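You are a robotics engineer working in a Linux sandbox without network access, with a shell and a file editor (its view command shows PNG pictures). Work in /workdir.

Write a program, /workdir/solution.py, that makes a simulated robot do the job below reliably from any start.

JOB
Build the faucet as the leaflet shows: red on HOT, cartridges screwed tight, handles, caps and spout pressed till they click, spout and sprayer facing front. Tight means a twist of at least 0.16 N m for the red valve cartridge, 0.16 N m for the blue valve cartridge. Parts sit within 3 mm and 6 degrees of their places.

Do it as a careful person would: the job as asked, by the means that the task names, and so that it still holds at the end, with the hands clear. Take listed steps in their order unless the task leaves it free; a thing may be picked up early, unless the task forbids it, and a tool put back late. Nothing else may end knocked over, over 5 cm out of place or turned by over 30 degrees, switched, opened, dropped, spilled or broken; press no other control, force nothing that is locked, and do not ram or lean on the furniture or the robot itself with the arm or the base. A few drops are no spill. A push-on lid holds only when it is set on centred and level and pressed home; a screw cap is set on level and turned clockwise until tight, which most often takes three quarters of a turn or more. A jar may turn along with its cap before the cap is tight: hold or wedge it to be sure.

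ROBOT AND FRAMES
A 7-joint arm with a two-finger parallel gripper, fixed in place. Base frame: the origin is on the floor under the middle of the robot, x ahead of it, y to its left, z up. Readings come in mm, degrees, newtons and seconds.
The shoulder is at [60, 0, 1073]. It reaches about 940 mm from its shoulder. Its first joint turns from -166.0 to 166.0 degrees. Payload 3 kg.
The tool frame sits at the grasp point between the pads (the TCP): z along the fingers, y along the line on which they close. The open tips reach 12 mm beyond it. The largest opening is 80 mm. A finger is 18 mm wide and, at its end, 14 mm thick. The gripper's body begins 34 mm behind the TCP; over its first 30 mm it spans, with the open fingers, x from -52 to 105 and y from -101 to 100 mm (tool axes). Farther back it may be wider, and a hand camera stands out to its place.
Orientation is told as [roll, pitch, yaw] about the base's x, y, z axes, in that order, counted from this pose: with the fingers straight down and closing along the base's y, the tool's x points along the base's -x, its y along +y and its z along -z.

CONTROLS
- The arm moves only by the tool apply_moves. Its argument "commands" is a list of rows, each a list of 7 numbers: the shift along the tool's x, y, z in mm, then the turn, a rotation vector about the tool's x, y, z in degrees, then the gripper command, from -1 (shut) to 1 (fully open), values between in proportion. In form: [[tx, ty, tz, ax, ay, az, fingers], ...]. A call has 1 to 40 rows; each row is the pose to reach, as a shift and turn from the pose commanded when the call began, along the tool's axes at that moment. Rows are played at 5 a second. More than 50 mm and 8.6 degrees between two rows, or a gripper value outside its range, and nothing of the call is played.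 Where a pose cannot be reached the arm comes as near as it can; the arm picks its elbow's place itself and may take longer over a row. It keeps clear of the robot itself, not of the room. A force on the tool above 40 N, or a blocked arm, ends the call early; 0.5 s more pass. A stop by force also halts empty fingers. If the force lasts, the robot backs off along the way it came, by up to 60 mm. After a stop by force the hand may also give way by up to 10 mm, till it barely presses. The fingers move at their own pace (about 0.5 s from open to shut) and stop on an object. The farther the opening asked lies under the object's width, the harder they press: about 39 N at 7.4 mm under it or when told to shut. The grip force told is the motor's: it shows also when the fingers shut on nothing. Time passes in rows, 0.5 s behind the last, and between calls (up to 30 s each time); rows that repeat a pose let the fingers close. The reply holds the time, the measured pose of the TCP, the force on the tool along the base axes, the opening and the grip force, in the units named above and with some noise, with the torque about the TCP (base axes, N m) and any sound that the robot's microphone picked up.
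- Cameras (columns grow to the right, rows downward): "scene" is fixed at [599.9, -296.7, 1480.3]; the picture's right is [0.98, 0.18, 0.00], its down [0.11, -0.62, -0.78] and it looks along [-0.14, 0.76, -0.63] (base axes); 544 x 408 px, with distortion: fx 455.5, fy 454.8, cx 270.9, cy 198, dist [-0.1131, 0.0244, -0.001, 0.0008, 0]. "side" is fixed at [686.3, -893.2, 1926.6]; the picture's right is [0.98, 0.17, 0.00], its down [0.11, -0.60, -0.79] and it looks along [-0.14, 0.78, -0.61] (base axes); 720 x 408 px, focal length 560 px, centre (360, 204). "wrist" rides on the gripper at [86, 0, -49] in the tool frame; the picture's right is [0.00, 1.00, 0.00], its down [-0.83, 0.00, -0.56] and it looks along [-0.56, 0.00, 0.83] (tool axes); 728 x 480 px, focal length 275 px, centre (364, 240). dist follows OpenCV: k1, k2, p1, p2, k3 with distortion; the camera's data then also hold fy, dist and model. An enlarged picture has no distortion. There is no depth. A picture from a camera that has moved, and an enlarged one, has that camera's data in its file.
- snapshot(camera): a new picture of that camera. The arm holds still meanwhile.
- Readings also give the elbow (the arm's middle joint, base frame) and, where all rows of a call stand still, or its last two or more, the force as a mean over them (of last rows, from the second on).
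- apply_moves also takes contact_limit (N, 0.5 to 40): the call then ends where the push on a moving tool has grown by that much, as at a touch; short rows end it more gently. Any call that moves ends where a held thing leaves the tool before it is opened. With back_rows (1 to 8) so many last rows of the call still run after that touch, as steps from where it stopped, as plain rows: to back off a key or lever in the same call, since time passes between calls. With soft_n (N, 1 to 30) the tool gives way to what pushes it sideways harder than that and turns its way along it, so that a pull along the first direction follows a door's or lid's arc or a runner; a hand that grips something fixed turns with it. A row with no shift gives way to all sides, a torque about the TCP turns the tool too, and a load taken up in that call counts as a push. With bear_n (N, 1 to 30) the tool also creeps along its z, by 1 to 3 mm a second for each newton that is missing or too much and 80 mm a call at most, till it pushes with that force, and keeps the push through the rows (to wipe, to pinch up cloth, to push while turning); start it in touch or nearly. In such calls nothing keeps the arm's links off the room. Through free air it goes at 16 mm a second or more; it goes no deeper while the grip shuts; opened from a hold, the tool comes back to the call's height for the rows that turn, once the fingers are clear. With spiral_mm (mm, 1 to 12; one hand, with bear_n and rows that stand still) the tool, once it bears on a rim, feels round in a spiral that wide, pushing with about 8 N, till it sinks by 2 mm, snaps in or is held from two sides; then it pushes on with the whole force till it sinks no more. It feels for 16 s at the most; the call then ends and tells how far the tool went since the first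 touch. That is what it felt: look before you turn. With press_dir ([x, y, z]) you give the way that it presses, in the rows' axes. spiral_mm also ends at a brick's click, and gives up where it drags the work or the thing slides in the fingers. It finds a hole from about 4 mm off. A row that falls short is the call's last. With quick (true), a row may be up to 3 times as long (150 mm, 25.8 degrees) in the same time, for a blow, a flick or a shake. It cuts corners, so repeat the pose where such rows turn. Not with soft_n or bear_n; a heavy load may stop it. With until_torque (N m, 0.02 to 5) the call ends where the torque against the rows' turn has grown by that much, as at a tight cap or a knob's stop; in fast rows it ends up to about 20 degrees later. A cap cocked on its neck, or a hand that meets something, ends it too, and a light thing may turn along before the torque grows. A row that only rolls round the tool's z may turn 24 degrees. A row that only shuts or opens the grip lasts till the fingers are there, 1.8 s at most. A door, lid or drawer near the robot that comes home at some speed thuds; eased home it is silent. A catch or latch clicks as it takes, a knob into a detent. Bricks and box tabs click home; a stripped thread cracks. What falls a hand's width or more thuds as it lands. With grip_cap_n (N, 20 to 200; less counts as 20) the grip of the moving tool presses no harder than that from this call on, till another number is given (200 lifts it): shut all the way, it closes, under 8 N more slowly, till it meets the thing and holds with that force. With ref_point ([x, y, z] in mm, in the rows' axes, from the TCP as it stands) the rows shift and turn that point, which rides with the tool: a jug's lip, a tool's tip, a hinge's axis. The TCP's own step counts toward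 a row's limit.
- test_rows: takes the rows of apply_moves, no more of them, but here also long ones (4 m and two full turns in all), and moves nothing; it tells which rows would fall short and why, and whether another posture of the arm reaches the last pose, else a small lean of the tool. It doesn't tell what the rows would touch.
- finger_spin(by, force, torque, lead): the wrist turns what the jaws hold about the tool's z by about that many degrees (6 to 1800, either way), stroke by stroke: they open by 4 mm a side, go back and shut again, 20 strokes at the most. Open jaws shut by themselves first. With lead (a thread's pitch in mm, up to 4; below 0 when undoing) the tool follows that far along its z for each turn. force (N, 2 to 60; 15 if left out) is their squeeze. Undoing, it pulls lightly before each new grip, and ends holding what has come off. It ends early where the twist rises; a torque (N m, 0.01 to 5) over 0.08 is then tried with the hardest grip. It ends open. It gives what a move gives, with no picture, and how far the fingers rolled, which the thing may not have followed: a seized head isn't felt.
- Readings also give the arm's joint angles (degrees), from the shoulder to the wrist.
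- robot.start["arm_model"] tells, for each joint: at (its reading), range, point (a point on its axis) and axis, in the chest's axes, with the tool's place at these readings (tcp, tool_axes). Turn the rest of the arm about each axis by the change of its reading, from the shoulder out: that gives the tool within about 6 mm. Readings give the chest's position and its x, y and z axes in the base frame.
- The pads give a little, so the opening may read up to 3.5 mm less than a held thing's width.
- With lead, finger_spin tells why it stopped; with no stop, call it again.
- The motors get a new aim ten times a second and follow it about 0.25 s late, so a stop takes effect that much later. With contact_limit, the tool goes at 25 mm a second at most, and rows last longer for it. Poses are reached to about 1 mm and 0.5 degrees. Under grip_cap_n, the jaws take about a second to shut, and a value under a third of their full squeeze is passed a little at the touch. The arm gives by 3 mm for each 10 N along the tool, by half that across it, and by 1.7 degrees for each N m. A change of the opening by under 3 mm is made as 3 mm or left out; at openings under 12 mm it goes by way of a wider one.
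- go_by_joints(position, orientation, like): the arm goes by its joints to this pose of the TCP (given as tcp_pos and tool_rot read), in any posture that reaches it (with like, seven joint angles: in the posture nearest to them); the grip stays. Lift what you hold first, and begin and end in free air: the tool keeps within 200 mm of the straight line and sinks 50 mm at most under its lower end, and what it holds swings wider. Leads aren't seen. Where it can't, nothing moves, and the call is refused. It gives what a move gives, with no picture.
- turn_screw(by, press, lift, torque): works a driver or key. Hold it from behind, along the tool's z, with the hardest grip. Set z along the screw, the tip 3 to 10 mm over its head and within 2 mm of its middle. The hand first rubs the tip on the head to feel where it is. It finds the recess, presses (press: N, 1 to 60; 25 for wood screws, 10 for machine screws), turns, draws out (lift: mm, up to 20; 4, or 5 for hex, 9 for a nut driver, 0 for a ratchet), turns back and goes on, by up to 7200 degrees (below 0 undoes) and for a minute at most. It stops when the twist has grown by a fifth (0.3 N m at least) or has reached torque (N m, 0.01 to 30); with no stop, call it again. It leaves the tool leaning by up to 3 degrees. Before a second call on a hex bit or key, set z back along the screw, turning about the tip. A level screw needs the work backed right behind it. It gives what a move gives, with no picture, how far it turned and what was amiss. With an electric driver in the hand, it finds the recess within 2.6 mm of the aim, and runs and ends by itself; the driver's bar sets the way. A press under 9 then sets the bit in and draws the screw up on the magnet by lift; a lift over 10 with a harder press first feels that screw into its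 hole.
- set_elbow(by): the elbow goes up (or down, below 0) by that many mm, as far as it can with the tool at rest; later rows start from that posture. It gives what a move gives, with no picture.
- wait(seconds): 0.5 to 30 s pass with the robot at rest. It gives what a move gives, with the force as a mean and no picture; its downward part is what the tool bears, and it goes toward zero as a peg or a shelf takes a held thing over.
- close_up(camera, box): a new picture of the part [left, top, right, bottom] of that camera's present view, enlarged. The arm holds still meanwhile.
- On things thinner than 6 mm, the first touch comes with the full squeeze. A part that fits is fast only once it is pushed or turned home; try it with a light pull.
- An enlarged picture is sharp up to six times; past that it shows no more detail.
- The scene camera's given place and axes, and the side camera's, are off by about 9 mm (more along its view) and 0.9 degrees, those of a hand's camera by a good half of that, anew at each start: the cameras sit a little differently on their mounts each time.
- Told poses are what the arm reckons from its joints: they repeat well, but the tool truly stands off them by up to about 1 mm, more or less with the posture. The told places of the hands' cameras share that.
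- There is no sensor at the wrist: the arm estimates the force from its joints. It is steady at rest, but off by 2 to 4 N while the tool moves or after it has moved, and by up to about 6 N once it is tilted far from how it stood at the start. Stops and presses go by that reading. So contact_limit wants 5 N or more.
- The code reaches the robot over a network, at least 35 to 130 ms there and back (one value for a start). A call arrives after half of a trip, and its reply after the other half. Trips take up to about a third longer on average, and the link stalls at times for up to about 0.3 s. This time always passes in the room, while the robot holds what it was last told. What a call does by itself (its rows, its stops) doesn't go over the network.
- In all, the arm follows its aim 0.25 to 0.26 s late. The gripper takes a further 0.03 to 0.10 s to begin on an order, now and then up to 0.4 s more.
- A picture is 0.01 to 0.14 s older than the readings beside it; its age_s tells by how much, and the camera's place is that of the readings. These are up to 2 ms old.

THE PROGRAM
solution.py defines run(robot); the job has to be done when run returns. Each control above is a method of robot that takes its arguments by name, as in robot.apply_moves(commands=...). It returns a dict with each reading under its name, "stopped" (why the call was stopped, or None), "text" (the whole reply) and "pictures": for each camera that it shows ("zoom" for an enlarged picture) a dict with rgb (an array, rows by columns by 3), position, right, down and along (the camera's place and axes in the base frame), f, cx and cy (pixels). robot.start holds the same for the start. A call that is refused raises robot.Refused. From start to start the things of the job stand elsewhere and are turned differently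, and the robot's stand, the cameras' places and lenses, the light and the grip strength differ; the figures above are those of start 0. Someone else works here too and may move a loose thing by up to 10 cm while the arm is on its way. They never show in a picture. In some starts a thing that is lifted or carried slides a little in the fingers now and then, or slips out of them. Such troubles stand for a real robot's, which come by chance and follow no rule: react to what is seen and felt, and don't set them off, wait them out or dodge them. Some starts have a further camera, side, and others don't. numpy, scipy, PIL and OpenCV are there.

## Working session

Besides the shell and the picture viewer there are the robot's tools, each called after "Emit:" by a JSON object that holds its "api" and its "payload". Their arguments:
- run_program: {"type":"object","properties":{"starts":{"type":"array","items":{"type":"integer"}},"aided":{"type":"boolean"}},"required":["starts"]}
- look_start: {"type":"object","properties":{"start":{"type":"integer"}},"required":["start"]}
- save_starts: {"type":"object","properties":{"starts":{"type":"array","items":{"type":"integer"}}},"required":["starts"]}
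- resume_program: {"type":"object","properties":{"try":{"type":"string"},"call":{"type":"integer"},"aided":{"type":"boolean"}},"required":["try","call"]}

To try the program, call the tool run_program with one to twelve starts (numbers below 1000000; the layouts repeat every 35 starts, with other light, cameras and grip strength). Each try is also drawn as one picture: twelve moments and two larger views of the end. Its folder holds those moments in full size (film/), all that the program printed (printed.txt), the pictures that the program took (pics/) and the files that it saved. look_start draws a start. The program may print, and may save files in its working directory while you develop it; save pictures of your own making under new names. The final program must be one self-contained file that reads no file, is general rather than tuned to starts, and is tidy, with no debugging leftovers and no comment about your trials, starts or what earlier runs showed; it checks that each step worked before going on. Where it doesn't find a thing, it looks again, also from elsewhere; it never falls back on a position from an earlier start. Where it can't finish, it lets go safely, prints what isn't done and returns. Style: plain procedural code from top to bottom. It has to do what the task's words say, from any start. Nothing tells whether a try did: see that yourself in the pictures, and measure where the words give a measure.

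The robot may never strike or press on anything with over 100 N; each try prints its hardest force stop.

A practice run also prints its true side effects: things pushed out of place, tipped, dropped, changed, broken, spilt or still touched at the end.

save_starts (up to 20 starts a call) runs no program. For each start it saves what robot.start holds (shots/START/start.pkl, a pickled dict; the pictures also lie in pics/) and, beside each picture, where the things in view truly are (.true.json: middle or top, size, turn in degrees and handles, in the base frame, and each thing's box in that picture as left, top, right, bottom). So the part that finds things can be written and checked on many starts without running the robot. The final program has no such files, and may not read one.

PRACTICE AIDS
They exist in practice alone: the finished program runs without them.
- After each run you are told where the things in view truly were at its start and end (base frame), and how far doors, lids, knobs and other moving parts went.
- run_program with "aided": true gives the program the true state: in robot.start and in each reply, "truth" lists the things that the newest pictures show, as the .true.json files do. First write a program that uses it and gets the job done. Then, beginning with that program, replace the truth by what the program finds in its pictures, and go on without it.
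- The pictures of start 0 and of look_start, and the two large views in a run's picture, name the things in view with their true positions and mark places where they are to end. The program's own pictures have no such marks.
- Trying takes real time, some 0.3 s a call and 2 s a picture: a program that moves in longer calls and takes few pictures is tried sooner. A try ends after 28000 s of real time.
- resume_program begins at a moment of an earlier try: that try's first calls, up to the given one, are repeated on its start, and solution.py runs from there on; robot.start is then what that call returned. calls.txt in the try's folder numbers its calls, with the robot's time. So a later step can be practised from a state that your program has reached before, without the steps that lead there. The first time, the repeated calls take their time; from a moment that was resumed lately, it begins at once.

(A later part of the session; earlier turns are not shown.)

```bash
cd /workdir; sed -n 80,260p dev/summ.txt | cut -c1-140
```

```text
     blue ringed handle        218   -111 z  19  [44.0, 44.0, 39.0] yaw  -155 tilt   0  r=602
     blue valve cartridge      240     40 z  26  [28.0, 28.0, 53.0] yaw     0 tilt   0  r=752
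     gooseneck spout          -351     18 z 108  [30.0, 144.0, 220.0] yaw     0 tilt   3  r=781
     red index cap            -175   -122 z   7  [19.0, 19.0, 14.0] yaw  -173 tilt   0  r=584
     red ringed handle        -226   -125 z  19  [44.0, 44.0, 39.0] yaw     0 tilt   0  r=598
     red valve cartridge      -226     22 z  15  [28.0, 28.0, 53.0] yaw   -67 tilt  84  r=736
     side sprayer              339     52 z  56  [30.0, 46.0, 113.0] yaw     0 tilt   0  r=799
     spout collar             -186   -216 z   5  [44.0, 44.0, 18.0] yaw   129 tilt  25  r=499
     valve cover              -419     88 z  18  [44.0, 42.0, 36.0] yaw   143 tilt   0  r=876
     valve cover               106   -182 z  18  [44.0, 42.0, 36.0] yaw  -112 tilt   0  r=502
7 tcp [154.9, 483.0, 1002.3] [0.0, 0.0, 0.0] ['scene', 'wrist', 'side'] body [521.0, 623.0, 792.0] 131.0 [350.0, 110.0, 80.0] sh [0.1, 0.0, 
     blue index cap           -153    186 z   7  [19.0, 19.0, 14.0] yaw    35 tilt   0  r=570
     blue ringed handle       -227    175 z  19  [44.0, 44.0, 39.0] yaw  -101 tilt   0  r=585
     blue valve cartridge     -210      7 z  14  [28.0, 28.0, 53.0] yaw     8 tilt  86  r=751
     gooseneck spout           347     94 z 108  [30.0, 144.0, 220.0] yaw  -175 tilt   3  r=839
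     gray kit board             -8    119 z  11  [840.0, 330.0, 46.0] yaw  -174 tilt   0  r=657
     red index cap             103    216 z   7  [19.0, 19.0, 14.0] yaw  -174 tilt   0  r=605
     red ringed handle         208    226 z  19  [44.0, 44.0, 39.0] yaw  -174 tilt   0  r=650
     red valve cartridge       239     63 z  26  [28.0, 28.0, 53.0] yaw  -174 tilt   0  r=804
     side sprayer             -338     -6 z  56  [30.0, 46.0, 113.0] yaw  -174 tilt   0  r=781
     spout collar             -146    251 z   9  [44.0, 44.0, 18.0] yaw  -123 tilt   0  r=506
     valve cover                77    287 z  18  [44.0, 42.0, 36.0] yaw   135 tilt   0  r=530
     valve cover               -69    296 z  13  [44.0, 42.0, 36.0] yaw   124 tilt  22  r=471
8 tcp [453.2, -171.8, 1081.6] [0.0, 0.1, 0.0] ['scene', 'wrist', 'side'] body [719.0, -91.0, 792.0] -88.0 [350.0, 110.0, 80.0] sh [-0.1, -0.
     blue index cap             91   -159 z   7  [19.0, 19.0, 14.0] yaw    33 tilt   0  r=537
     blue ringed handle        180   -166 z  19  [44.0, 44.0, 39.0] yaw    -3 tilt   0  r=571
     blue valve cartridge      231     16 z  13  [28.0, 28.0, 53.0] yaw    -1 tilt  90  r=755
     gooseneck spout          -388      4 z 108  [30.0, 144.0, 220.0] yaw    -3 tilt   3  r=714
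     gray kit board            -41    -72 z  11  [840.0, 330.0, 46.0] yaw    -3 tilt   0  r=588
     red index cap            -206   -139 z   7  [19.0, 19.0, 14.0] yaw   -53 tilt   0  r=525
     red ringed handle        -269   -146 z  19  [44.0, 44.0, 39.0] yaw    -3 tilt   0  r=533
     red valve cartridge      -276     20 z  26  [28.0, 28.0, 53.0] yaw    -3 tilt   0  r=694
     side sprayer              303      4 z  56  [30.0, 46.0, 113.0] yaw    -3 tilt   0  r=781
     spout collar               61   -218 z   9  [44.0, 44.0, 18.0] yaw   -97 tilt   0  r=471
     valve cover              -471     17 z  14  [44.0, 42.0, 36.0] yaw  -106 tilt  25  r=762
     valve cover               286    -99 z  18  [44.0, 42.0, 36.0] yaw   -26 tilt   0  r=685
9 tcp [473.7, -76.7, 1025.6] [0.0, 0.1, 0.0] ['scene', 'wrist', 'side'] body [614.0, -439.0, 792.0] 33.0 [350.0, 110.0, 80.0] sh [-0.1, 0.2,
     blue index cap           -133    111 z   7  [19.0, 19.0, 14.0] yaw  -166 tilt   0  r=566
     blue ringed handle       -235     85 z  19  [44.0, 44.0, 39.0] yaw  -166 tilt   0  r=585
     blue valve cartridge     -207    -79 z  26  [28.0, 28.0, 53.0] yaw  -166 tilt   0  r=749
     gooseneck spout           359     89 z 108  [30.0, 144.0, 220.0] yaw  -166 tilt   3  r=825
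     gray kit board              5     59 z  11  [840.0, 330.0, 46.0] yaw  -166 tilt   0  r=653
     red index cap             134    169 z   7  [19.0, 19.0, 14.0] yaw    52 tilt   0  r=616
     red ringed handle         202    197 z  19  [44.0, 44.0, 39.0] yaw  -166 tilt   0  r=637
     red valve cartridge       257     41 z  26  [28.0, 28.0, 53.0] yaw  -166 tilt   0  r=793
     side sprayer             -301   -115 z  56  [30.0, 46.0, 113.0] yaw  -166 tilt   0  r=789
     spout collar             -302      1 z   9  [44.0, 44.0, 18.0] yaw   156 tilt   0  r=674
     valve cover               278    232 z  18  [44.0, 42.0, 36.0] yaw   162 tilt   0  r=668
     valve cover              -228    155 z  18  [44.0, 42.0, 36.0] yaw  -136 tilt   0  r=515
10 tcp [375.6, 307.2, 1039.3] [0.1, 0.0, 0.0] ['scene', 'wrist', 'side'] body [550.0, 568.0, 792.0] 136.0 [350.0, 110.0, 80.0] sh [-0.0, -0.
     blue index cap            -85    137 z   7  [19.0, 19.0, 14.0] yaw  -180 tilt   0  r=614
     blue ringed handle       -189    136 z  19  [44.0, 44.0, 39.0] yaw  -180 tilt   0  r=631
     blue valve cartridge     -204    -29 z  26  [28.0, 28.0, 53.0] yaw  -180 tilt   0  r=795
     gooseneck spout           387     -6 z 108  [30.0, 144.0, 220.0] yaw  -180 tilt   3  r=868
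     gray kit board             36     52 z  11  [840.0, 330.0, 46.0] yaw  -180 tilt   0  r=702
     red index cap             155    137 z   7  [19.0, 19.0, 14.0] yaw  -180 tilt   0  r=643
     red ringed handle         250    158 z  19  [44.0, 44.0, 39.0] yaw  -142 tilt   0  r=659
     red valve cartridge       276    -27 z  26  [28.0, 28.0, 53.0] yaw  -180 tilt   0  r=838
     side sprayer             -298    -31 z  56  [30.0, 46.0, 113.0] yaw   -38 tilt   0  r=821
     spout collar             -105    230 z   4  [44.0, 44.0, 18.0] yaw   162 tilt  22  r=523
     valve cover               253     51 z  18  [44.0, 42.0, 36.0] yaw   -18 tilt   0  r=758
     valve cover              -367     42 z  18  [44.0, 42.0, 36.0] yaw   -45 tilt   0  r=778
11 tcp [436.1, -49.3, 1088.3] [0.1, 0.0, -0.1] ['scene', 'wrist', 'side'] body [672.0, 50.0, 792.0] -89.0 [350.0, 110.0, 80.0] sh [0.2, -0.0
     blue index cap            121   -124 z   7  [19.0, 19.0, 14.0] yaw     0 tilt   0  r=495
     blue ringed handle        226   -123 z  19  [44.0, 44.0, 39.0] yaw     0 tilt   0  r=524
     blue valve cartridge      240     42 z  26  [28.0, 28.0, 53.0] yaw     0 tilt   0  r=685
     gooseneck spout          -351     17 z 108  [30.0, 144.0, 220.0] yaw     0 tilt   3  r=741
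     gray kit board              0    -40 z  11  [840.0, 330.0, 46.0] yaw     0 tilt   0  r=574
     red index cap            -121   -111 z   7  [19.0, 19.0, 14.0] yaw   -54 tilt   0  r=527
     red ringed handle        -224   -113 z  19  [44.0, 44.0, 39.0] yaw   -66 tilt   0  r=565
     red valve cartridge      -247     19 z  15  [28.0, 28.0, 53.0] yaw  -114 tilt  83  r=694
     side sprayer              339     54 z  56  [30.0, 46.0, 113.0] yaw     0 tilt   0  r=731
     spout collar               20   -193 z   9  [44.0, 44.0, 18.0] yaw  -177 tilt   0  r=420
     valve cover              -129   -191 z  18  [44.0, 42.0, 36.0] yaw    52 tilt   0  r=454
     valve cover               270    126 z  18  [44.0, 42.0, 36.0] yaw   -98 tilt   0  r=774
12 tcp [125.6, 536.6, 1028.8] [0.1, -0.1, 0.1] ['scene', 'wrist', 'side'] body [351.0, 512.0, 792.0] -45.0 [350.0, 110.0, 80.0] sh [0.0, -0.
     blue index cap            146   -127 z   7  [19.0, 19.0, 14.0] yaw   -17 tilt   0  r=441
     blue ringed handle        226   -123 z  19  [44.0, 44.0, 39.0] yaw     0 tilt   0  r=450
     blue valve cartridge      240     42 z  26  [28.0, 28.0, 53.0] yaw     0 tilt   0  r=615
     gooseneck spout          -351     17 z 108  [30.0, 144.0, 220.0] yaw     0 tilt   3  r=774
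     gray kit board             -0    -40 z  11  [840.0, 330.0, 46.0] yaw     0 tilt   0  r=551
     red index cap            -120   -125 z   7  [19.0, 19.0, 14.0] yaw     0 tilt   0  r=522
     red ringed handle        -212   -112 z  19  [44.0, 44.0, 39.0] yaw  -128 tilt   0  r=586
     red valve cartridge      -240     38 z  26  [28.0, 28.0, 53.0] yaw     0 tilt   0  r=724
     side sprayer              339     55 z  56  [30.0, 46.0, 113.0] yaw     0 tilt   0  r=649
     spout collar             -218   -199 z   9  [44.0, 44.0, 18.0] yaw    30 tilt   0  r=525
     valve cover               -45   -124 z  18  [44.0, 42.0, 36.0] yaw    -7 tilt   0  r=487
     valve cover                20   -137 z  18  [44.0, 42.0, 36.0] yaw    -6 tilt   0  r=452
13 tcp [509.5, 175.0, 1050.4] [0.0, 0.0, 0.0] ['scene', 'wrist', 'side'] body [664.0, 43.0, 792.0] 109.0 [350.0, 110.0, 80.0] sh [-0.1, 0.0,
     blue index cap           -105    193 z   7  [19.0, 19.0, 14.0] yaw   -50 tilt   0  r=471
     blue ringed handle       -157    219 z  19  [44.0, 44.0, 39.0] yaw   160 tilt   0  r=482
     blue valve cartridge     -194     69 z  14  [28.0, 28.0, 53.0] yaw  -132 tilt  90  r=624
     gooseneck spout           335   -112 z 108  [30.0, 144.0, 220.0] yaw   160 tilt   3  r=720
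     gray kit board             26     63 z  11  [840.0, 330.0, 46.0] yaw   160 tilt   0  r=538
     red index cap             182     81 z   7  [19.0, 19.0, 14.0] yaw    -6 tilt   0  r=505
     red ringed handle         266     66 z  19  [44.0, 44.0, 39.0] yaw   160 tilt   0  r=531
     red valve cartridge       225    -94 z  26  [28.0, 28.0, 53.0] yaw   160 tilt   0  r=683
     side sprayer             -325     92 z  56  [30.0, 46.0, 113.0] yaw   160 tilt   0  r=689
     spout collar              260    -30 z   9  [44.0, 44.0, 18.0] yaw   -21 tilt   0  r=624
     valve cover                78    235 z  13  [44.0, 42.0, 36.0] yaw   -26 tilt  25  r=359
     valve cover              -376    161 z  18  [44.0, 42.0, 36.0] yaw  -108 tilt   0  r=680
14 tcp [31.0, 521.3, 1046.6] [0.1, -0.2, 0.3] ['scene', 'wrist', 'side'] body [509.0, 445.0, 792.0] -45.0 [350.0, 110.0, 80.0] sh [-0.0, 0.0
     blue index cap            164   -110 z   7  [19.0, 19.0, 14.0] yaw   173 tilt   0  r=548
     blue ringed handle        225   -124 z  19  [44.0, 44.0, 39.0] yaw     0 tilt   0  r=556
     blue valve cartridge      240     40 z  26  [28.0, 28.0, 53.0] yaw     0 tilt   0  r=715
     gooseneck spout          -351     20 z 108  [30.0, 144.0, 220.0] yaw     0 tilt   3  r=739
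     red index cap            -120   -124 z   7  [19.0, 19.0, 14.0] yaw     0 tilt   0  r=521
     red ringed handle        -225   -124 z  19  [44.0, 44.0, 39.0] yaw     0 tilt   0  r=554
     red valve cartridge      -240     40 z  26  [28.0, 28.0, 53.0] yaw     0 tilt   0  r=713
     side sprayer              339     52 z  56  [30.0, 46.0, 113.0] yaw     0 tilt   0  r=765
     spout collar              -60    120 z   9  [44.0, 44.0, 18.0] yaw   -98 tilt   0  r=754
     valve cover                66   -100 z  18  [44.0, 42.0, 36.0] yaw    25 tilt   0  r=537
     valve cover               222    -52 z  18  [44.0, 42.0, 36.0] yaw    -1 tilt   0  r=622
15 tcp [121.7, 425.5, 1109.2] [0.0, 0.0, 0.1] ['scene', 'wrist', 'side'] body [597.0, 548.0, 792.0] -43.0 [350.0, 110.0, 80.0] sh [0.2, 0.0,
     blue index cap            107   -220 z   7  [19.0, 19.0, 14.0] yaw    -2 tilt   0  r=561
     blue ringed handle        212   -224 z  19  [44.0, 44.0, 39.0] yaw    -2 tilt   0  r=590
     blue valve cartridge      233    -59 z  26  [28.0, 28.0, 53.0] yaw    -2 tilt   0  r=751
     gooseneck spout          -358    -58 z 108  [30.0, 144.0, 220.0] yaw    -2 tilt   3  r=786
     red index cap            -133   -210 z   7  [19.0, 19.0, 14.0] yaw    -2 tilt   0  r=568
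     red ringed handle        -250   -195 z  19  [44.0, 44.0, 39.0] yaw    19 tilt   0  r=617
     red valve cartridge      -247    -42 z  26  [28.0, 28.0, 53.0] yaw    -2 tilt   0  r=760
     side sprayer              334    -51 z  56  [30.0, 46.0, 113.0] yaw    -2 tilt   0  r=798
     spout collar             -237   -297 z   5  [44.0, 44.0, 18.0] yaw   -82 tilt  25  r=519
     valve cover              -325   -243 z  18  [44.0, 42.0, 36.0] yaw   135 tilt   0  r=607
     valve cover                13   -142 z  18  [44.0, 42.0, 36.0] yaw   -85 tilt   0  r=626
16 tcp [352.0, 435.6, 1061.8] [0.0, 0.0, 0.0] ['scene', 'wrist', 'side'] body [497.0, 416.0, 792.0] -45.0 [350.0, 110.0, 80.0] sh [0.1, -0.2
     blue index cap            152   -112 z   7  [19.0, 19.0, 14.0] yaw   -68 tilt   0  r=518
     blue ringed handle        205   -103 z  19  [44.0, 44.0, 39.0] yaw    -2 tilt   0  r=546
     blue valve cartridge      226     62 z  26  [28.0, 28.0, 53.0] yaw    -2 tilt   0  r=707
     gooseneck spout          -365     61 z 108  [30.0, 144.0, 220.0] yaw    -2 tilt   3  r=751
     gray kit board            -17    -10 z  11  [840.0, 330.0, 46.0] yaw    -2 tilt   0  r=593
     red index cap            -139    -91 z   7  [19.0, 19.0, 14.0] yaw    -2 tilt   0  r=527
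     red ringed handle        -245    -88 z  19  [44.0, 44.0, 39.0] yaw    -2 tilt   0  r=564
     red valve cartridge      -255     78 z  26  [28.0, 28.0, 53.0] yaw    -2 tilt   0  r=722
     side sprayer              325     71 z  56  [30.0, 46.0, 113.0] yaw    -2 tilt   0  r=755
     spout collar              -18   -125 z   9  [44.0, 44.0, 18.0] yaw    46 tilt   0  r=478
     valve cover              -344    -85 z  18  [44.0, 42.0, 36.0] yaw   162 tilt   0  r=614
     valve cover               334     -6 z  18  [44.0, 42.0, 36.0] yaw   -35 tilt   0  r=692
17 tcp [361.8, 323.1, 1098.1] [0.1, 0.0, 0.0] ['scene', 'wrist', 'side'] body [468.0, 540.0, 792.0] -45.0 [350.0, 110.0, 80.0] sh [0.1, -0.0
     blue index cap            128   -141 z   7  [19.0, 19.0, 14.0] yaw    18 tilt   0  r=531
     blue ringed handle        224   -127 z  19  [44.0, 44.0, 39.0] yaw     0 tilt   0  r=559
     blue valve cartridge      240     38 z  26  [28.0, 28.0, 53.0] yaw     0 tilt   0  r=724
     gooseneck spout          -350     22 z 108  [30.0, 144.0, 220.0] yaw    -1 tilt   3  r=822
     gray kit board             -0    -40 z  11  [840.0, 330.0, 46.0] yaw     0 tilt   0  r=638
     red index cap            -175   -129 z   7  [19.0, 19.0, 14.0] yaw    92 tilt   0  r=605
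     red ringed handle        -226   -124 z  19  [44.0, 44.0, 39.0] yaw     0 tilt   0  r=633
     red valve cartridge      -240     42 z  26  [28.0, 28.0, 53.0] yaw     0 tilt   0  r=786
     side sprayer              341     49 z  56  [30.0, 46.0, 113.0] yaw     0 tilt   0  r=761
     spout collar              -19   -155 z   9  [44.0, 44.0, 18.0] yaw   170 tilt   0  r=528
     valve cover                41    110 z  18  [44.0, 42.0, 36.0] yaw   -44 tilt   0  r=782
     valve cover               346   -115 z  18  [44.0, 42.0, 36.0] yaw   -84 tilt   0  r=611
18 tcp [299.7, -318.9, 1108.8] [0.1, 0.0, -0.1] ['scene', 'wrist', 'side'] body [714.0, -11.0, 792.0] -91.0 [350.0, 110.0, 80.0] sh [-0.0, -
     blue index cap            119   -125 z   7  [19.0, 19.0, 14.0] yaw     0 tilt   0  r=542
     blue ringed handle        224   -125 z  19  [44.0, 44.0, 39.0] yaw     0 tilt   0  r=574
     blue valve cartridge      239     40 z  26  [28.0, 28.0, 53.0] yaw     0 tilt   0  r=734
     gooseneck spout          -350     20 z 108  [30.0, 144.0, 220.0] yaw     0 tilt   3  r=760
     red index cap            -124   -135 z   7  [19.0, 19.0, 14.0] yaw  -153 tilt   0  r=534
     red ringed handle        -226   -124 z  19  [44.0, 44.0, 39.0] yaw     0 tilt   0  r=576
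     red valve cartridge      -241     41 z  26  [28.0, 28.0, 53.0] yaw     0 tilt   0  r=736
     side sprayer              340     52 z  56  [30.0, 46.0, 113.0] yaw     0 tilt   0  r=784
     spout collar              320    -72 z   9  [44.0, 44.0, 18.0] yaw   136 tilt   0  r=664
     valve cover               -13   -147 z  18  [44.0, 42.0, 36.0] yaw  -165 tilt   0  r=507
     valve cover               170     99 z  18  [44.0, 42.0, 36.0] yaw   -25 tilt   0  r=772
19 tcp [301.9, -470.9, 1028.5] [0.0, 0.1, 0.0] ['scene', 'wrist', 'side'] body [416.0, -500.0, 792.0] -142.0 [350.0, 110.0, 80.0] sh [0.0, -
     blue index cap            178   -176 z   7  [19.0, 19.0, 14.0] yaw     8 tilt   0  r=483
     blue ringed handle        283   -141 z  19  [44.0, 44.0, 39.0] yaw    20 tilt   0  r=565
     blue valve cartridge      274      4 z  26  [28.0, 28.0, 53.0] yaw     8 tilt   0  r=687
     faucet leaflet             21    198 z 121  [420.0, 193.0, 265.0] yaw     7 tilt   0  r=812
     gooseneck spout          -309    -96 z 108  [30.0, 144.0, 220.0] yaw     8 tilt   3  r=589
     gray kit board             47   -108 z  11  [840.0, 330.0, 46.0] yaw     8 tilt   0  r=511
     red index cap             -61   -208 z   7  [19.0, 19.0, 14.0] yaw     8 tilt   0  r=407
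     red ringed handle        -164   -222 z  19  [44.0, 44.0, 39.0] yaw     8 tilt   0  r=415
     red valve cartridge      -202    -60 z  26  [28.0, 28.0, 53.0] yaw     8 tilt   0  r=580
     side sprayer              371     30 z  56  [30.0, 46.0, 113.0] yaw     8 tilt   0  r=756
     spout collar               13   -220 z   9  [44.0, 44.0, 18.0] yaw  -115 tilt   0  r=395
     valve cover               -94   -273 z  18  [44.0, 42.0, 36.0] yaw   -16 tilt   0  r=347
     valve cover               320    109 z  14  [44.0, 42.0, 36.0] yaw   178 tilt  27  r=801
20 tcp [398.1, -242.6, 1068.2] [0.1, 0.1, -0.1] ['scene', 'wrist', 'side'] body [615.0, -122.0, 792.0] -95.0 [350.0, 110.0, 80.0] sh [-0.1, 
     blue index cap            150   -164 z   7  [19.0, 19.0, 14.0] yaw     5 tilt   0  r=458
     blue ringed handle        254   -154 z  19  [44.0, 44.0, 39.0] yaw     5 tilt   0  r=524
     blue valve cartridge      255     11 z  26  [28.0, 28.0, 53.0] yaw     5 tilt   0  r=662
```

```bash
cd /workdir; sed -n 260,500p dev/summ.txt | cut -c1-140
```

```text
     blue valve cartridge      255     11 z  26  [28.0, 28.0, 53.0] yaw     5 tilt   0  r=662
     gooseneck spout          -332    -62 z 108  [30.0, 144.0, 220.0] yaw     5 tilt   3  r=564
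     gray kit board             23    -89 z  11  [840.0, 330.0, 46.0] yaw     5 tilt   0  r=484
     red index cap             -89   -185 z   7  [19.0, 19.0, 14.0] yaw     5 tilt   0  r=378
     red ringed handle        -205   -188 z  19  [44.0, 44.0, 39.0] yaw    37 tilt   0  r=398
     red valve cartridge      -241    -42 z  15  [28.0, 28.0, 53.0] yaw  -157 tilt  83  r=548
     side sprayer              354     32 z  56  [30.0, 46.0, 113.0] yaw     5 tilt   0  r=733
     spout collar              110   -254 z   7  [44.0, 44.0, 18.0] yaw   -11 tilt  32  r=359
     valve cover              -233     41 z  18  [44.0, 42.0, 36.0] yaw  -110 tilt   0  r=625
     valve cover               259    121 z  11  [44.0, 42.0, 36.0] yaw   114 tilt  17  r=761
21 tcp [449.4, -182.8, 1063.9] [0.0, 0.0, -0.1] ['scene', 'wrist', 'side'] body [599.0, -408.0, 792.0] -136.0 [350.0, 110.0, 80.0] sh [0.0, 
     blue index cap            148   -120 z   7  [19.0, 19.0, 14.0] yaw    57 tilt   0  r=550
     blue ringed handle        225   -124 z  19  [44.0, 44.0, 39.0] yaw     0 tilt   0  r=557
     blue valve cartridge      266     58 z  14  [28.0, 28.0, 53.0] yaw   104 tilt  90  r=743
     gooseneck spout          -351     18 z 108  [30.0, 144.0, 220.0] yaw     0 tilt   3  r=823
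     gray kit board             -0    -40 z  11  [840.0, 330.0, 46.0] yaw     0 tilt   0  r=636
     red index cap            -119   -125 z   7  [19.0, 19.0, 14.0] yaw     0 tilt   0  r=587
     red ringed handle        -214   -119 z  19  [44.0, 44.0, 39.0] yaw  -163 tilt   0  r=634
     red valve cartridge      -240     39 z  26  [28.0, 28.0, 53.0] yaw     0 tilt   0  r=786
     side sprayer              339     53 z  56  [30.0, 46.0, 113.0] yaw     0 tilt   0  r=759
     spout collar              287   -119 z   9  [44.0, 44.0, 18.0] yaw    99 tilt   0  r=579
     valve cover              -298    -10 z  18  [44.0, 42.0, 36.0] yaw   102 tilt   0  r=771
     valve cover                37   -151 z  18  [44.0, 42.0, 36.0] yaw   -40 tilt   0  r=521
22 tcp [441.1, -135.5, 1096.6] [0.0, 0.0, 0.0] ['scene', 'wrist', 'side'] body [697.0, -425.0, 792.0] 43.0 [350.0, 110.0, 80.0] sh [0.2, 0.0
     blue index cap           -161    180 z   7  [19.0, 19.0, 14.0] yaw  -178 tilt   0  r=566
     blue ringed handle       -271    196 z  19  [44.0, 44.0, 39.0] yaw  -110 tilt   0  r=558
     blue valve cartridge     -276     12 z  26  [28.0, 28.0, 53.0] yaw  -178 tilt   0  r=741
     gooseneck spout           314     49 z 108  [30.0, 144.0, 220.0] yaw  -179 tilt   3  r=851
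     red index cap             132    196 z   7  [19.0, 19.0, 14.0] yaw   175 tilt   0  r=630
     red ringed handle         202    209 z  19  [44.0, 44.0, 39.0] yaw   -81 tilt   0  r=656
     red valve cartridge       204     26 z  26  [28.0, 28.0, 53.0] yaw  -178 tilt   0  r=814
     side sprayer             -394      8 z  56  [30.0, 46.0, 113.0] yaw   -56 tilt   0  r=769
     spout collar              -19    209 z   9  [44.0, 44.0, 18.0] yaw    -3 tilt   0  r=558
     valve cover               207    285 z  13  [44.0, 42.0, 36.0] yaw  -114 tilt  24  r=599
     valve cover              -298    271 z  13  [44.0, 42.0, 36.0] yaw     3 tilt  23  r=490
23 tcp [374.7, 376.9, 1023.3] [0.0, 0.0, 0.0] ['scene', 'wrist', 'side'] body [496.0, 435.0, 792.0] -45.0 [350.0, 110.0, 80.0] sh [-0.1, -0.
     blue index cap            119   -126 z   7  [19.0, 19.0, 14.0] yaw     0 tilt   0  r=504
     blue ringed handle        223   -126 z  19  [44.0, 44.0, 39.0] yaw     0 tilt   0  r=539
     blue valve cartridge      240     39 z  26  [28.0, 28.0, 53.0] yaw     0 tilt   0  r=698
     gooseneck spout          -351     21 z 108  [30.0, 144.0, 220.0] yaw    -1 tilt   3  r=727
     gray kit board             -1    -40 z  11  [840.0, 330.0, 46.0] yaw     0 tilt   0  r=576
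     red index cap            -122   -124 z   7  [19.0, 19.0, 14.0] yaw     0 tilt   0  r=506
     red ringed handle        -226   -123 z  19  [44.0, 44.0, 39.0] yaw     0 tilt   0  r=542
     red valve cartridge      -240     42 z  26  [28.0, 28.0, 53.0] yaw     0 tilt   0  r=700
     side sprayer              340     50 z  56  [30.0, 46.0, 113.0] yaw     0 tilt   0  r=748
     spout collar             -161   -174 z   9  [44.0, 44.0, 18.0] yaw   -11 tilt   0  r=470
     valve cover                57   -111 z  18  [44.0, 42.0, 36.0] yaw    83 tilt   0  r=508
     valve cover                83   -195 z  18  [44.0, 42.0, 36.0] yaw    76 tilt   0  r=429
24 tcp [346.5, -152.8, 1037.3] [0.0, 0.0, 0.0] ['scene', 'wrist', 'side'] body [598.0, -383.0, 792.0] -151.0 [350.0, 110.0, 80.0] sh [0.1, -
     blue index cap            180   -103 z   7  [19.0, 19.0, 14.0] yaw    17 tilt   0  r=504
     blue ringed handle        281    -72 z  19  [44.0, 44.0, 39.0] yaw    17 tilt   0  r=523
     blue valve cartridge      248     90 z  26  [28.0, 28.0, 53.0] yaw    17 tilt   0  r=687
     gooseneck spout          -312    -99 z 108  [30.0, 144.0, 220.0] yaw    16 tilt   3  r=777
     gray kit board             41    -56 z  11  [840.0, 330.0, 46.0] yaw    17 tilt   0  r=592
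     red index cap             -49   -172 z   7  [19.0, 19.0, 14.0] yaw    17 tilt   0  r=540
     red ringed handle        -139   -196 z  19  [44.0, 44.0, 39.0] yaw    79 tilt   0  r=582
     red valve cartridge      -212    -48 z  26  [28.0, 28.0, 53.0] yaw    17 tilt   0  r=739
     side sprayer              340    131 z  56  [30.0, 46.0, 113.0] yaw    17 tilt   0  r=728
     spout collar              261     17 z   9  [44.0, 44.0, 18.0] yaw  -108 tilt   0  r=613
     valve cover              -201   -267 z  18  [44.0, 42.0, 36.0] yaw    -7 tilt   0  r=586
     valve cover               265   -148 z  18  [44.0, 42.0, 36.0] yaw   106 tilt   0  r=448
25 tcp [437.2, 210.7, 1001.2] [0.0, 0.0, 0.0] ['scene', 'wrist', 'side'] body [420.0, 521.0, 792.0] -45.0 [350.0, 110.0, 80.0] sh [0.1, -0.1
     blue index cap            120   -124 z   7  [19.0, 19.0, 14.0] yaw     0 tilt   0  r=499
     blue ringed handle        235   -123 z  19  [44.0, 44.0, 39.0] yaw    99 tilt   0  r=514
     blue valve cartridge      254     25 z  15  [28.0, 28.0, 53.0] yaw   -96 tilt  84  r=663
     gooseneck spout          -351     18 z 108  [30.0, 144.0, 220.0] yaw     0 tilt   3  r=792
     gray kit board             -0    -40 z  11  [840.0, 330.0, 46.0] yaw     0 tilt   0  r=594
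     red index cap            -120   -125 z   7  [19.0, 19.0, 14.0] yaw     0 tilt   0  r=550
     red ringed handle        -224   -125 z  19  [44.0, 44.0, 39.0] yaw     0 tilt   0  r=602
     red valve cartridge      -240     40 z  26  [28.0, 28.0, 53.0] yaw     0 tilt   0  r=751
     side sprayer              339     54 z  56  [30.0, 46.0, 113.0] yaw     0 tilt   0  r=713
     spout collar             -137    110 z   9  [44.0, 44.0, 18.0] yaw  -166 tilt   0  r=775
     valve cover              -314   -122 z  18  [44.0, 42.0, 36.0] yaw   -86 tilt   0  r=659
     valve cover                -6    112 z  18  [44.0, 42.0, 36.0] yaw   140 tilt   0  r=744
26 tcp [-49.4, 380.7, 1059.6] [0.1, 0.0, -0.1] ['scene', 'wrist', 'side'] body [390.0, 517.0, 792.0] 70.0 [350.0, 110.0, 80.0] sh [-0.0, -0.
     blue index cap           -154   -120 z   7  [19.0, 19.0, 14.0] yaw   168 tilt   0  r=512
     blue ringed handle       -186   -186 z  19  [44.0, 44.0, 39.0] yaw  -114 tilt   0  r=522
     blue valve cartridge      -66   -281 z  15  [28.0, 28.0, 53.0] yaw  -137 tilt  85  r=674
     gooseneck spout           184    279 z 108  [30.0, 144.0, 220.0] yaw  -115 tilt   3  r=796
     red index cap              -5    176 z   7  [19.0, 19.0, 14.0] yaw     7 tilt   0  r=595
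     red ringed handle           1    224 z  19  [44.0, 44.0, 39.0] yaw  -114 tilt   0  r=607
     red valve cartridge       158    169 z  26  [28.0, 28.0, 53.0] yaw  -114 tilt   0  r=757
     side sprayer              -72   -364 z  56  [30.0, 46.0, 113.0] yaw  -114 tilt   0  r=724
     spout collar              -21    311 z   9  [44.0, 44.0, 18.0] yaw   157 tilt   0  r=605
     valve cover                86    181 z  18  [44.0, 42.0, 36.0] yaw  -160 tilt   0  r=687
     valve cover              -239   -125 z  18  [44.0, 42.0, 36.0] yaw   119 tilt   0  r=443
27 tcp [522.6, 51.5, 1064.5] [0.0, -0.1, -0.1] ['scene', 'wrist', 'side'] body [594.0, -116.0, 792.0] 88.0 [350.0, 110.0, 80.0] sh [0.1, 0.0
     blue index cap           -147     88 z   7  [19.0, 19.0, 14.0] yaw    49 tilt   0  r=512
     blue ringed handle       -223     92 z  19  [44.0, 44.0, 39.0] yaw  -180 tilt   0  r=549
     blue valve cartridge     -239    -72 z  26  [28.0, 28.0, 53.0] yaw  -180 tilt   0  r=696
     gooseneck spout           352    -53 z 108  [30.0, 144.0, 220.0] yaw  -180 tilt   3  r=643
     gray kit board              2      7 z  11  [840.0, 330.0, 46.0] yaw  -180 tilt   0  r=539
     red index cap             145     87 z   7  [19.0, 19.0, 14.0] yaw   177 tilt   0  r=453
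     red ringed handle         227     92 z  19  [44.0, 44.0, 39.0] yaw  -180 tilt   0  r=464
     red valve cartridge       242    -73 z  26  [28.0, 28.0, 53.0] yaw  -180 tilt   0  r=627
     side sprayer             -338    -85 z  56  [30.0, 46.0, 113.0] yaw  -180 tilt   0  r=760
     spout collar                6    166 z   9  [44.0, 44.0, 18.0] yaw    18 tilt   0  r=382
     valve cover               301    148 z  18  [44.0, 42.0, 36.0] yaw   -99 tilt   0  r=440
     valve cover              -346    -19 z  18  [44.0, 42.0, 36.0] yaw  -168 tilt   0  r=711
28 tcp [-83.9, 381.8, 1073.9] [0.0, 0.0, 0.0] ['scene', 'wrist', 'side'] body [382.0, 555.0, 792.0] -45.0 [350.0, 110.0, 80.0] sh [0.1, 0.1,
     blue index cap            156   -136 z   7  [19.0, 19.0, 14.0] yaw    95 tilt   0  r=484
     blue ringed handle        226   -124 z  19  [44.0, 44.0, 39.0] yaw     0 tilt   0  r=500
     blue valve cartridge      240     40 z  26  [28.0, 28.0, 53.0] yaw     0 tilt   0  r=665
     gooseneck spout          -351     17 z 108  [30.0, 144.0, 220.0] yaw     0 tilt   3  r=820
     red index cap            -129   -144 z   7  [19.0, 19.0, 14.0] yaw   101 tilt   0  r=559
     red ringed handle        -224   -127 z  19  [44.0, 44.0, 39.0] yaw     0 tilt   0  r=628
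     red valve cartridge      -240     38 z  26  [28.0, 28.0, 53.0] yaw     0 tilt   0  r=773
     side sprayer              339     54 z  56  [30.0, 46.0, 113.0] yaw     0 tilt   0  r=696
     spout collar              -37    123 z   9  [44.0, 44.0, 18.0] yaw  -180 tilt   0  r=770
     valve cover               -70   -125 z  18  [44.0, 42.0, 36.0] yaw  -169 tilt   0  r=548
     valve cover               226    -47 z  18  [44.0, 42.0, 36.0] yaw    -7 tilt   0  r=576
29 tcp [410.0, 282.6, 1104.4] [0.0, 0.0, -0.1] ['scene', 'wrist', 'side'] body [413.0, 465.0, 792.0] 145.0 [350.0, 110.0, 80.0] sh [-0.1, -0
     blue index cap            -64    166 z   7  [19.0, 19.0, 14.0] yaw   170 tilt   0  r=426
     blue ringed handle       -150    185 z  19  [44.0, 44.0, 39.0] yaw  -162 tilt   0  r=434
     blue valve cartridge     -212     25 z  26  [28.0, 28.0, 53.0] yaw   170 tilt   0  r=605
     gooseneck spout           373    -60 z 108  [30.0, 144.0, 220.0] yaw   169 tilt   3  r=733
     gray kit board             39     61 z  11  [840.0, 330.0, 46.0] yaw   170 tilt   0  r=522
     red index cap             224    131 z   7  [19.0, 19.0, 14.0] yaw  -110 tilt   0  r=495
     red ringed handle         275    104 z  19  [44.0, 44.0, 39.0] yaw   170 tilt   0  r=541
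     red valve cartridge       261    -60 z  26  [28.0, 28.0, 53.0] yaw   170 tilt   0  r=686
     side sprayer             -313     31 z  56  [30.0, 46.0, 113.0] yaw   170 tilt   0  r=646
     spout collar               -6    137 z   9  [44.0, 44.0, 18.0] yaw    82 tilt   0  r=447
     valve cover               147    186 z  18  [44.0, 42.0, 36.0] yaw     8 tilt   0  r=417
     valve cover                73    178 z  18  [44.0, 42.0, 36.0] yaw  -156 tilt   0  r=408
30 tcp [187.9, 355.0, 1082.2] [-0.1, 0.0, 0.1] ['scene', 'wrist', 'side'] body [402.0, 479.0, 792.0] -45.0 [350.0, 110.0, 80.0] sh [-0.0, -0
     blue index cap            165   -131 z   7  [19.0, 19.0, 14.0] yaw  -179 tilt   0  r=455
     blue ringed handle        225   -124 z  19  [44.0, 44.0, 39.0] yaw     0 tilt   0  r=474
     blue valve cartridge      240     40 z  26  [28.0, 28.0, 53.0] yaw     0 tilt   0  r=637
     gooseneck spout          -351     18 z 108  [30.0, 144.0, 220.0] yaw     0 tilt   3  r=748
     gray kit board             -1    -40 z  11  [840.0, 330.0, 46.0] yaw     0 tilt   0  r=549
     red index cap            -120   -126 z   7  [19.0, 19.0, 14.0] yaw     0 tilt   0  r=504
     red ringed handle        -225   -126 z  19  [44.0, 44.0, 39.0] yaw     0 tilt   0  r=557
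     red valve cartridge      -240     40 z  26  [28.0, 28.0, 53.0] yaw     0 tilt   0  r=706
     side sprayer              339     52 z  56  [30.0, 46.0, 113.0] yaw     0 tilt   0  r=678
     spout collar              315    -98 z   9  [44.0, 44.0, 18.0] yaw   -79 tilt   0  r=529
     valve cover              -420     81 z  18  [44.0, 42.0, 36.0] yaw   132 tilt   0  r=839
     valve cover               390    115 z  18  [44.0, 42.0, 36.0] yaw     0 tilt   0  r=755
31 tcp [384.6, 42.6, 1090.0] [0.0, 0.0, 0.0] ['scene', 'wrist', 'side'] body [413.0, 470.0, 792.0] -47.0 [350.0, 110.0, 80.0] sh [-0.2, -0.1
     blue index cap            120   -125 z   7  [19.0, 19.0, 14.0] yaw     0 tilt   0  r=454
     blue ringed handle        242   -141 z  19  [44.0, 44.0, 39.0] yaw   105 tilt   0  r=459
     blue valve cartridge      240     40 z  26  [28.0, 28.0, 53.0] yaw     0 tilt   0  r=634
     gooseneck spout          -351     20 z 108  [30.0, 144.0, 220.0] yaw     0 tilt   3  r=751
     red index cap            -120   -124 z   7  [19.0, 19.0, 14.0] yaw     0 tilt   0  r=506
     red ringed handle        -206   -132 z  19  [44.0, 44.0, 39.0] yaw  -148 tilt   0  r=544
     red valve cartridge      -241     40 z  26  [28.0, 28.0, 53.0] yaw     0 tilt   0  r=707
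     side sprayer              340     52 z  56  [30.0, 46.0, 113.0] yaw     0 tilt   0  r=674
     spout collar              255    -27 z   9  [44.0, 44.0, 18.0] yaw  -154 tilt   0  r=572
     valve cover              -405    -21 z  18  [44.0, 42.0, 36.0] yaw    77 tilt   0  r=754
     valve cover               418     -8 z  18  [44.0, 42.0, 36.0] yaw  -166 tilt   0  r=652
32 tcp [373.8, 309.1, 1049.4] [-0.1, 0.0, 0.0] ['scene', 'wrist', 'side'] body [540.0, 478.0, 792.0] -46.0 [350.0, 110.0, 80.0] sh [0.1, -0.
     blue index cap            121   -124 z   7  [19.0, 19.0, 14.0] yaw     0 tilt   0  r=564
     blue ringed handle        226   -123 z  19  [44.0, 44.0, 39.0] yaw     0 tilt   0  r=594
     blue valve cartridge      240     42 z  26  [28.0, 28.0, 53.0] yaw     0 tilt   0  r=755
     gooseneck spout          -351     17 z 108  [30.0, 144.0, 220.0] yaw     0 tilt   3  r=782
     gray kit board             -0    -40 z  11  [840.0, 330.0, 46.0] yaw     0 tilt   0  r=637
     red index cap            -119   -126 z   7  [19.0, 19.0, 14.0] yaw     0 tilt   0  r=566
     red ringed handle        -224   -127 z  19  [44.0, 44.0, 39.0] yaw     0 tilt   0  r=598
     red valve cartridge      -240     38 z  26  [28.0, 28.0, 53.0] yaw     0 tilt   0  r=758
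     side sprayer              339     55 z  56  [30.0, 46.0, 113.0] yaw     0 tilt   0  r=803
     spout collar               52   -213 z   6  [44.0, 44.0, 18.0] yaw  -140 tilt  27  r=466
     valve cover              -140    121 z  18  [44.0, 42.0, 36.0] yaw    93 tilt   0  r=813
     valve cover               455     54 z   9  [44.0, 42.0, 36.0] yaw   -78 tilt  90  r=856
33 tcp [248.1, 318.0, 1003.8] [0.0, 0.0, 0.0] ['scene', 'wrist', 'side'] body [591.0, 523.0, 792.0] -42.0 [350.0, 110.0, 80.0] sh [-0.1, -0.
     blue index cap            132   -195 z   7  [19.0, 19.0, 14.0] yaw   -13 tilt   0  r=577
     blue ringed handle        193   -198 z  19  [44.0, 44.0, 39.0] yaw   -93 tilt   0  r=596
     blue valve cartridge      216    -20 z  26  [28.0, 28.0, 53.0] yaw    -1 tilt   0  r=770
     gooseneck spout          -375    -28 z 108  [30.0, 144.0, 220.0] yaw    -1 tilt   3  r=788
     gray kit board            -26    -95 z  11  [840.0, 330.0, 46.0] yaw    -1 tilt   0  r=649
     red index cap            -205   -191 z   7  [19.0, 19.0, 14.0] yaw   -88 tilt   0  r=576
     red ringed handle        -253   -175 z  19  [44.0, 44.0, 39.0] yaw    -1 tilt   0  r=606
     red valve cartridge      -265     -9 z  26  [28.0, 28.0, 53.0] yaw    -1 tilt   0  r=767
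     side sprayer              315     -9 z  56  [30.0, 46.0, 113.0] yaw    -1 tilt   0  r=818
     spout collar               58   -179 z   9  [44.0, 44.0, 18.0] yaw  -117 tilt   0  r=574
     valve cover              -441    -88 z  18  [44.0, 42.0, 36.0] yaw   145 tilt   0  r=767
     valve cover               322   -151 z  18  [44.0, 42.0, 36.0] yaw  -100 tilt   0  r=697
34 tcp [182.5, -414.2, 1086.7] [0.1, 0.0, -0.1] ['scene', 'wrist', 'side'] body [497.0, -361.0, 792.0] 50.0 [350.0, 110.0, 80.0] sh [-0.1, 0
     blue index cap           -129    153 z   7  [19.0, 19.0, 14.0] yaw   149 tilt   0  r=432
     blue ringed handle       -210    183 z  19  [44.0, 44.0, 39.0] yaw   172 tilt   0  r=435
     blue valve cartridge     -247     22 z  26  [28.0, 28.0, 53.0] yaw   172 tilt   0  r=597
     gooseneck spout           342    -37 z 108  [30.0, 144.0, 220.0] yaw   172 tilt   3  r=696
     gray kit board              2     69 z  11  [840.0, 330.0, 46.0] yaw   172 tilt   0  r=498
     red index cap             163    124 z   7  [19.0, 19.0, 14.0] yaw   -82 tilt   0  r=473
     red ringed handle         236    123 z  19  [44.0, 44.0, 39.0] yaw   172 tilt   0  r=505
     red valve cartridge       229    -43 z  26  [28.0, 28.0, 53.0] yaw   172 tilt   0  r=653
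     side sprayer             -347     23 z  56  [30.0, 46.0, 113.0] yaw   172 tilt   0  r=643
     spout collar              269    206 z   6  [44.0, 44.0, 18.0] yaw    57 tilt  31  r=453
     valve cover               155    185 z  18  [44.0, 42.0, 36.0] yaw  -120 tilt   0  r=414
     valve cover               -39    235 z  18  [44.0, 42.0, 36.0] yaw  -180 tilt   0  r=334
```

```bash
cd /workdir; cat > dev/mont.py <<'E'
import sys,cv2,numpy as np
def mont(files,out,cols=3,scale=1.0,labels=None):
    ims=[cv2.imread(f) if isinstance(f,str) else f for f in files]
    h=max(i.shape[0] for i in ims); w=max(i.shape[1] for i in ims)
    rows=(len(ims)+cols-1)//cols
    M=np.zeros((rows*h,cols*w,3),np.uint8)
    for k,i in enumerate(ims):
        i=i.copy()
        lab=labels[k] if labels else (files[k][-28:] if isinstance(files[k],str) else str(k))
        cv2.putText(i,lab,(4,14),0,0.45,(0,255,255),1)
        M[k//cols*h:k//cols*h+i.shape[0],k%cols*w:k%cols*w+i.shape[1]]=i
    if scale!=1: M=cv2.resize(M,None,fx=scale,fy=scale,interpolation=cv2.INTER_AREA)
    cv2.imwrite(out,M)
if __name__=='__main__':
    mont(sys.argv[4:],sys.argv[1],int(sys.argv[2]),float(sys.argv[3]))
E
python3 dev/mont.py /tmp/m.png 3 1 $(for s in 1 2 3 4 7 8 13 26 32; do echo shots/$s/pics/000_scene.png; done)
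cat > solution.py <<'E'
def run(robot):
    r=robot.close_up(camera='scene',box=[320,60,480,230])
    print(r['text'], r.keys(), {k:v for k,v in r['pictures']['zoom'].items() if k!='rgb'}, r['pictures']['zoom']['rgb'].shape)
    r=robot.close_up(camera='scene',box=[340,60,440,140])
    r=robot.close_up(camera='scene',box=[380,90,480,170])
    r=robot.close_up(camera='scene',box=[320,110,420,190])
    r=robot.close_up(camera='scene',box=[360,150,460,230])
    r=robot.close_up(camera='scene',box=[240,180,380,290])
    r=robot.close_up(camera='scene',box=[160,85,290,240])
    r=robot.close_up(camera='scene',box=[370,265,470,340])
    r=robot.close_up(camera='scene',box=[250,240,350,340])
    r=robot.snapshot(camera='wrist')
    print(r['text'])
E
```

```text
(no output)
```

View /tmp/m.png

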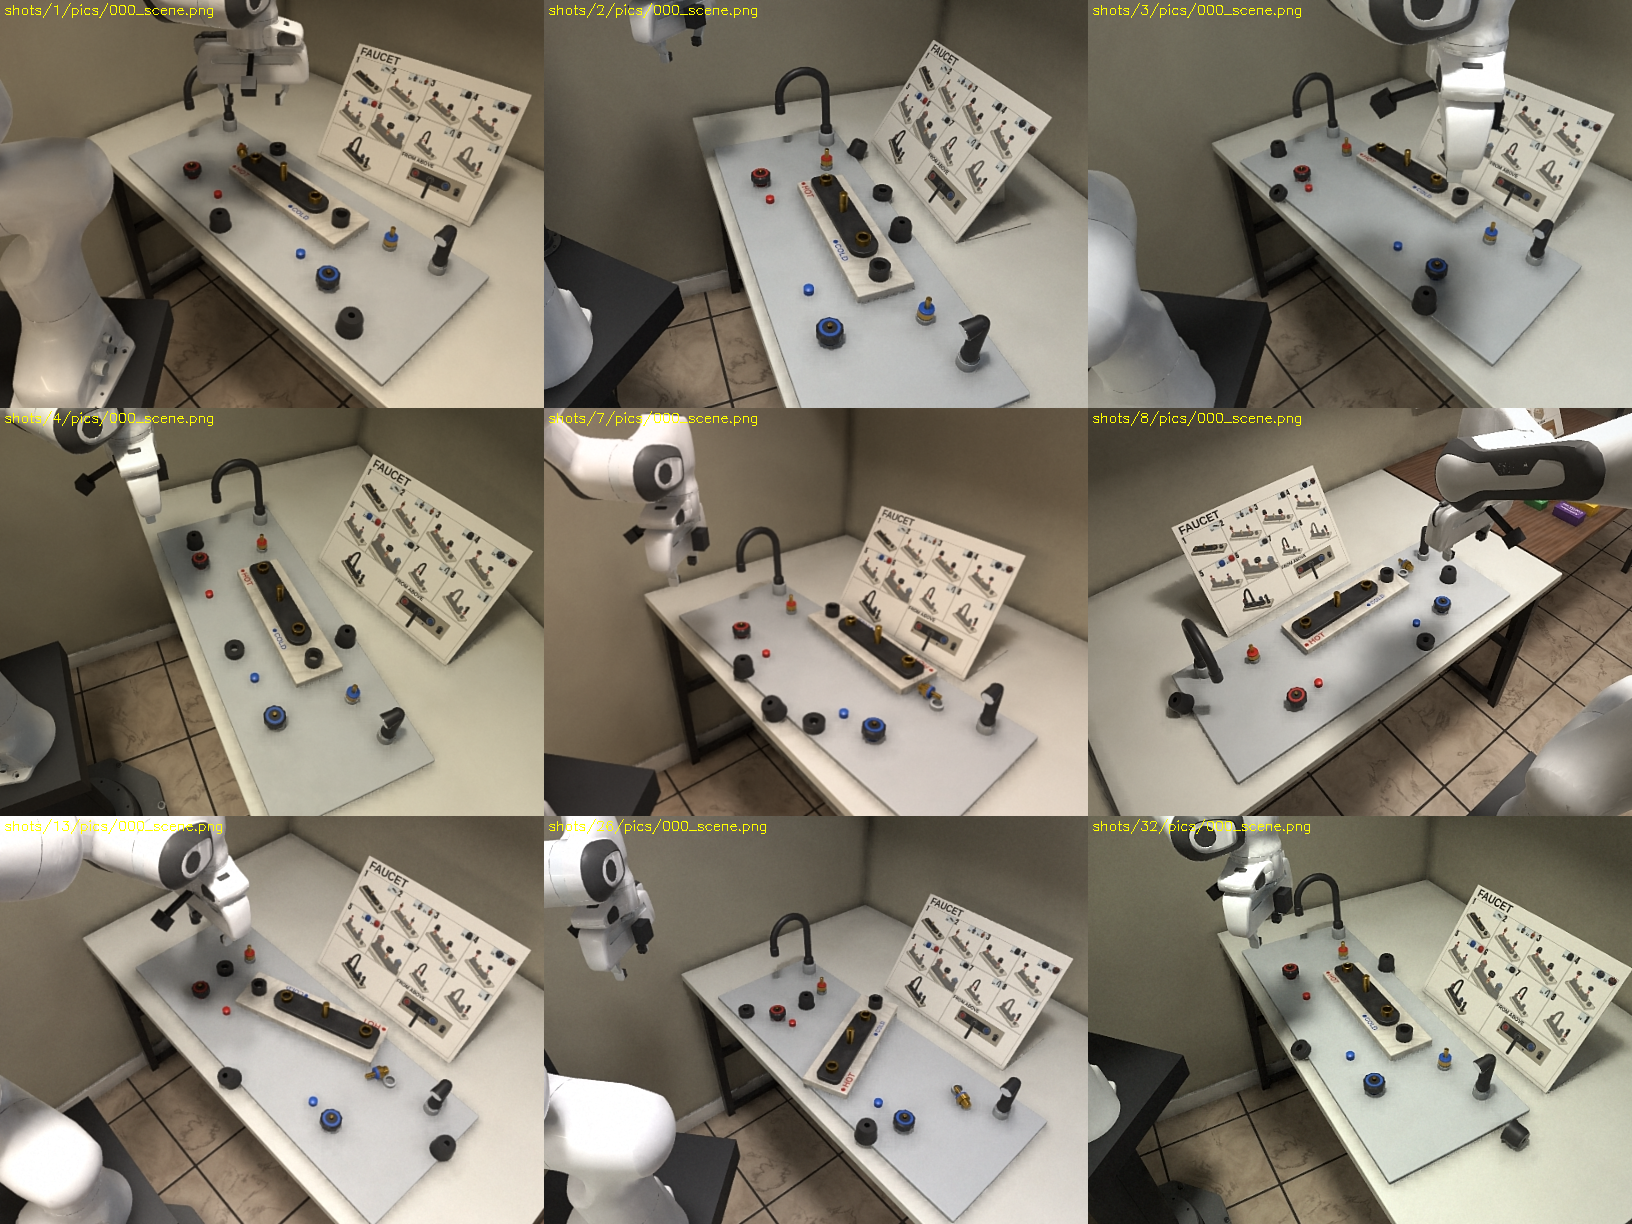

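Emit:
{"api": "run_program", "payload": {"starts": [0], "aided": true}}

```text
start 0: the program ran to its end; ended at 1 s after 10 calls; force stops 0; side effects: none; picture: runs/003_start0/film.png
truly, at the start (base frame, mm): faucet body middle [549.0, 473.0, 792.0], turned -46.0 degrees; valve cover middle [240.0, 472.0, 764.0], turned 133.0 degrees; valve cover middle [477.0, 382.0, 770.0], turned -149.0 degrees; spout collar middle [243.0, 610.0, 761.0], turned 36.0 degrees; side sprayer middle [822.0, 264.0, 808.0], turned -46.0 degrees; red valve cartridge middle [412.0, 674.0, 778.0], turned -46.0 degrees; red ringed handle middle [303.0, 549.0, 771.0], turned -46.0 degrees; red index cap middle [383.0, 455.0, 759.0], turned 20.0 degrees; blue valve cartridge middle [744.0, 327.0, 778.0], turned -46.0 degrees; blue ringed handle middle [614.0, 224.0, 771.0], turned -46.0 degrees; blue index cap middle [554.0, 258.0, 759.0], turned -126.0 degrees; gooseneck spout middle [320.0, 739.0, 860.0], turned -46.0 degrees; gray kit board middle [520.0, 445.0, 763.0], turned -46.0 degrees
truly, at the end (base frame, mm): faucet body middle [549.0, 473.0, 792.0], turned -46.0 degrees; valve cover middle [240.0, 472.0, 764.0], turned 133.0 degrees; valve cover middle [477.0, 382.0, 770.0], turned -149.0 degrees; spout collar middle [243.0, 610.0, 761.0], turned 36.0 degrees; side sprayer middle [822.0, 264.0, 808.0], turned -46.0 degrees; red valve cartridge middle [412.0, 674.0, 778.0], turned -46.0 degrees; red ringed handle middle [303.0, 549.0, 771.0], turned -46.0 degrees; red index cap middle [383.0, 455.0, 759.0], turned 20.0 degrees; blue valve cartridge middle [744.0, 327.0, 778.0], turned -46.0 degrees; blue ringed handle middle [614.0,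 224.0, 771.0], turned -46.0 degrees; blue index cap middle [554.0, 258.0, 759.0], turned -126.0 degrees; gooseneck spout middle [320.0, 739.0, 860.0], turned -46.0 degrees; gray kit board middle [520.0, 445.0, 763.0], turned -46.0 degrees
2.33 times; it has an f, cx and cy of its own dict_keys(['stopped', 'text', '2.33 times; it has an f, cx and cy of its own', 'truth', 'pictures']) {'position': array([ 599.9, -296.7, 1480.3]), 'right': array([0.984, 0.178, 0.   ]), 'down': array([ 0.1123, -0.621 , -0.7757]), 'along': array([-0.1381,  0.7633, -0.6311]), 'f': 1062.4, 'cx': -37.5, 'cy': 332.7, 'age_s': 0.027} (410, 544, 3)
taken
```

```bash
cd /workdir; ls runs/003_start0 runs/003_start0/pics; cat runs/003_start0/calls.txt; python3 dev/mont.py /tmp/m.png 3 1 runs/003_start0/pics/*zoom*.png
```

```text
runs/003_start0:
calls.txt
film
film.png
pics
printed.txt
solution.py

runs/003_start0/pics:
000_scene.json
000_scene.png
000_side.json
000_side.png
000_wrist.json
000_wrist.png
001_zoom.json
001_zoom.png
002_zoom.json
002_zoom.png
003_zoom.json
003_zoom.png
004_zoom.json
004_zoom.png
005_zoom.json
005_zoom.png
006_zoom.json
006_zoom.png
007_zoom.json
007_zoom.png
008_zoom.json
008_zoom.png
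009_zoom.json
009_zoom.png
010_wrist.json
010_wrist.png
1 0.1 s close_up
2 0.2 s close_up
3 0.4 s close_up
4 0.5 s close_up
5 0.6 s close_up
6 0.8 s close_up
7 0.9 s close_up
8 1.1 s close_up
9 1.2 s close_up
10 1.4 s snapshot
```

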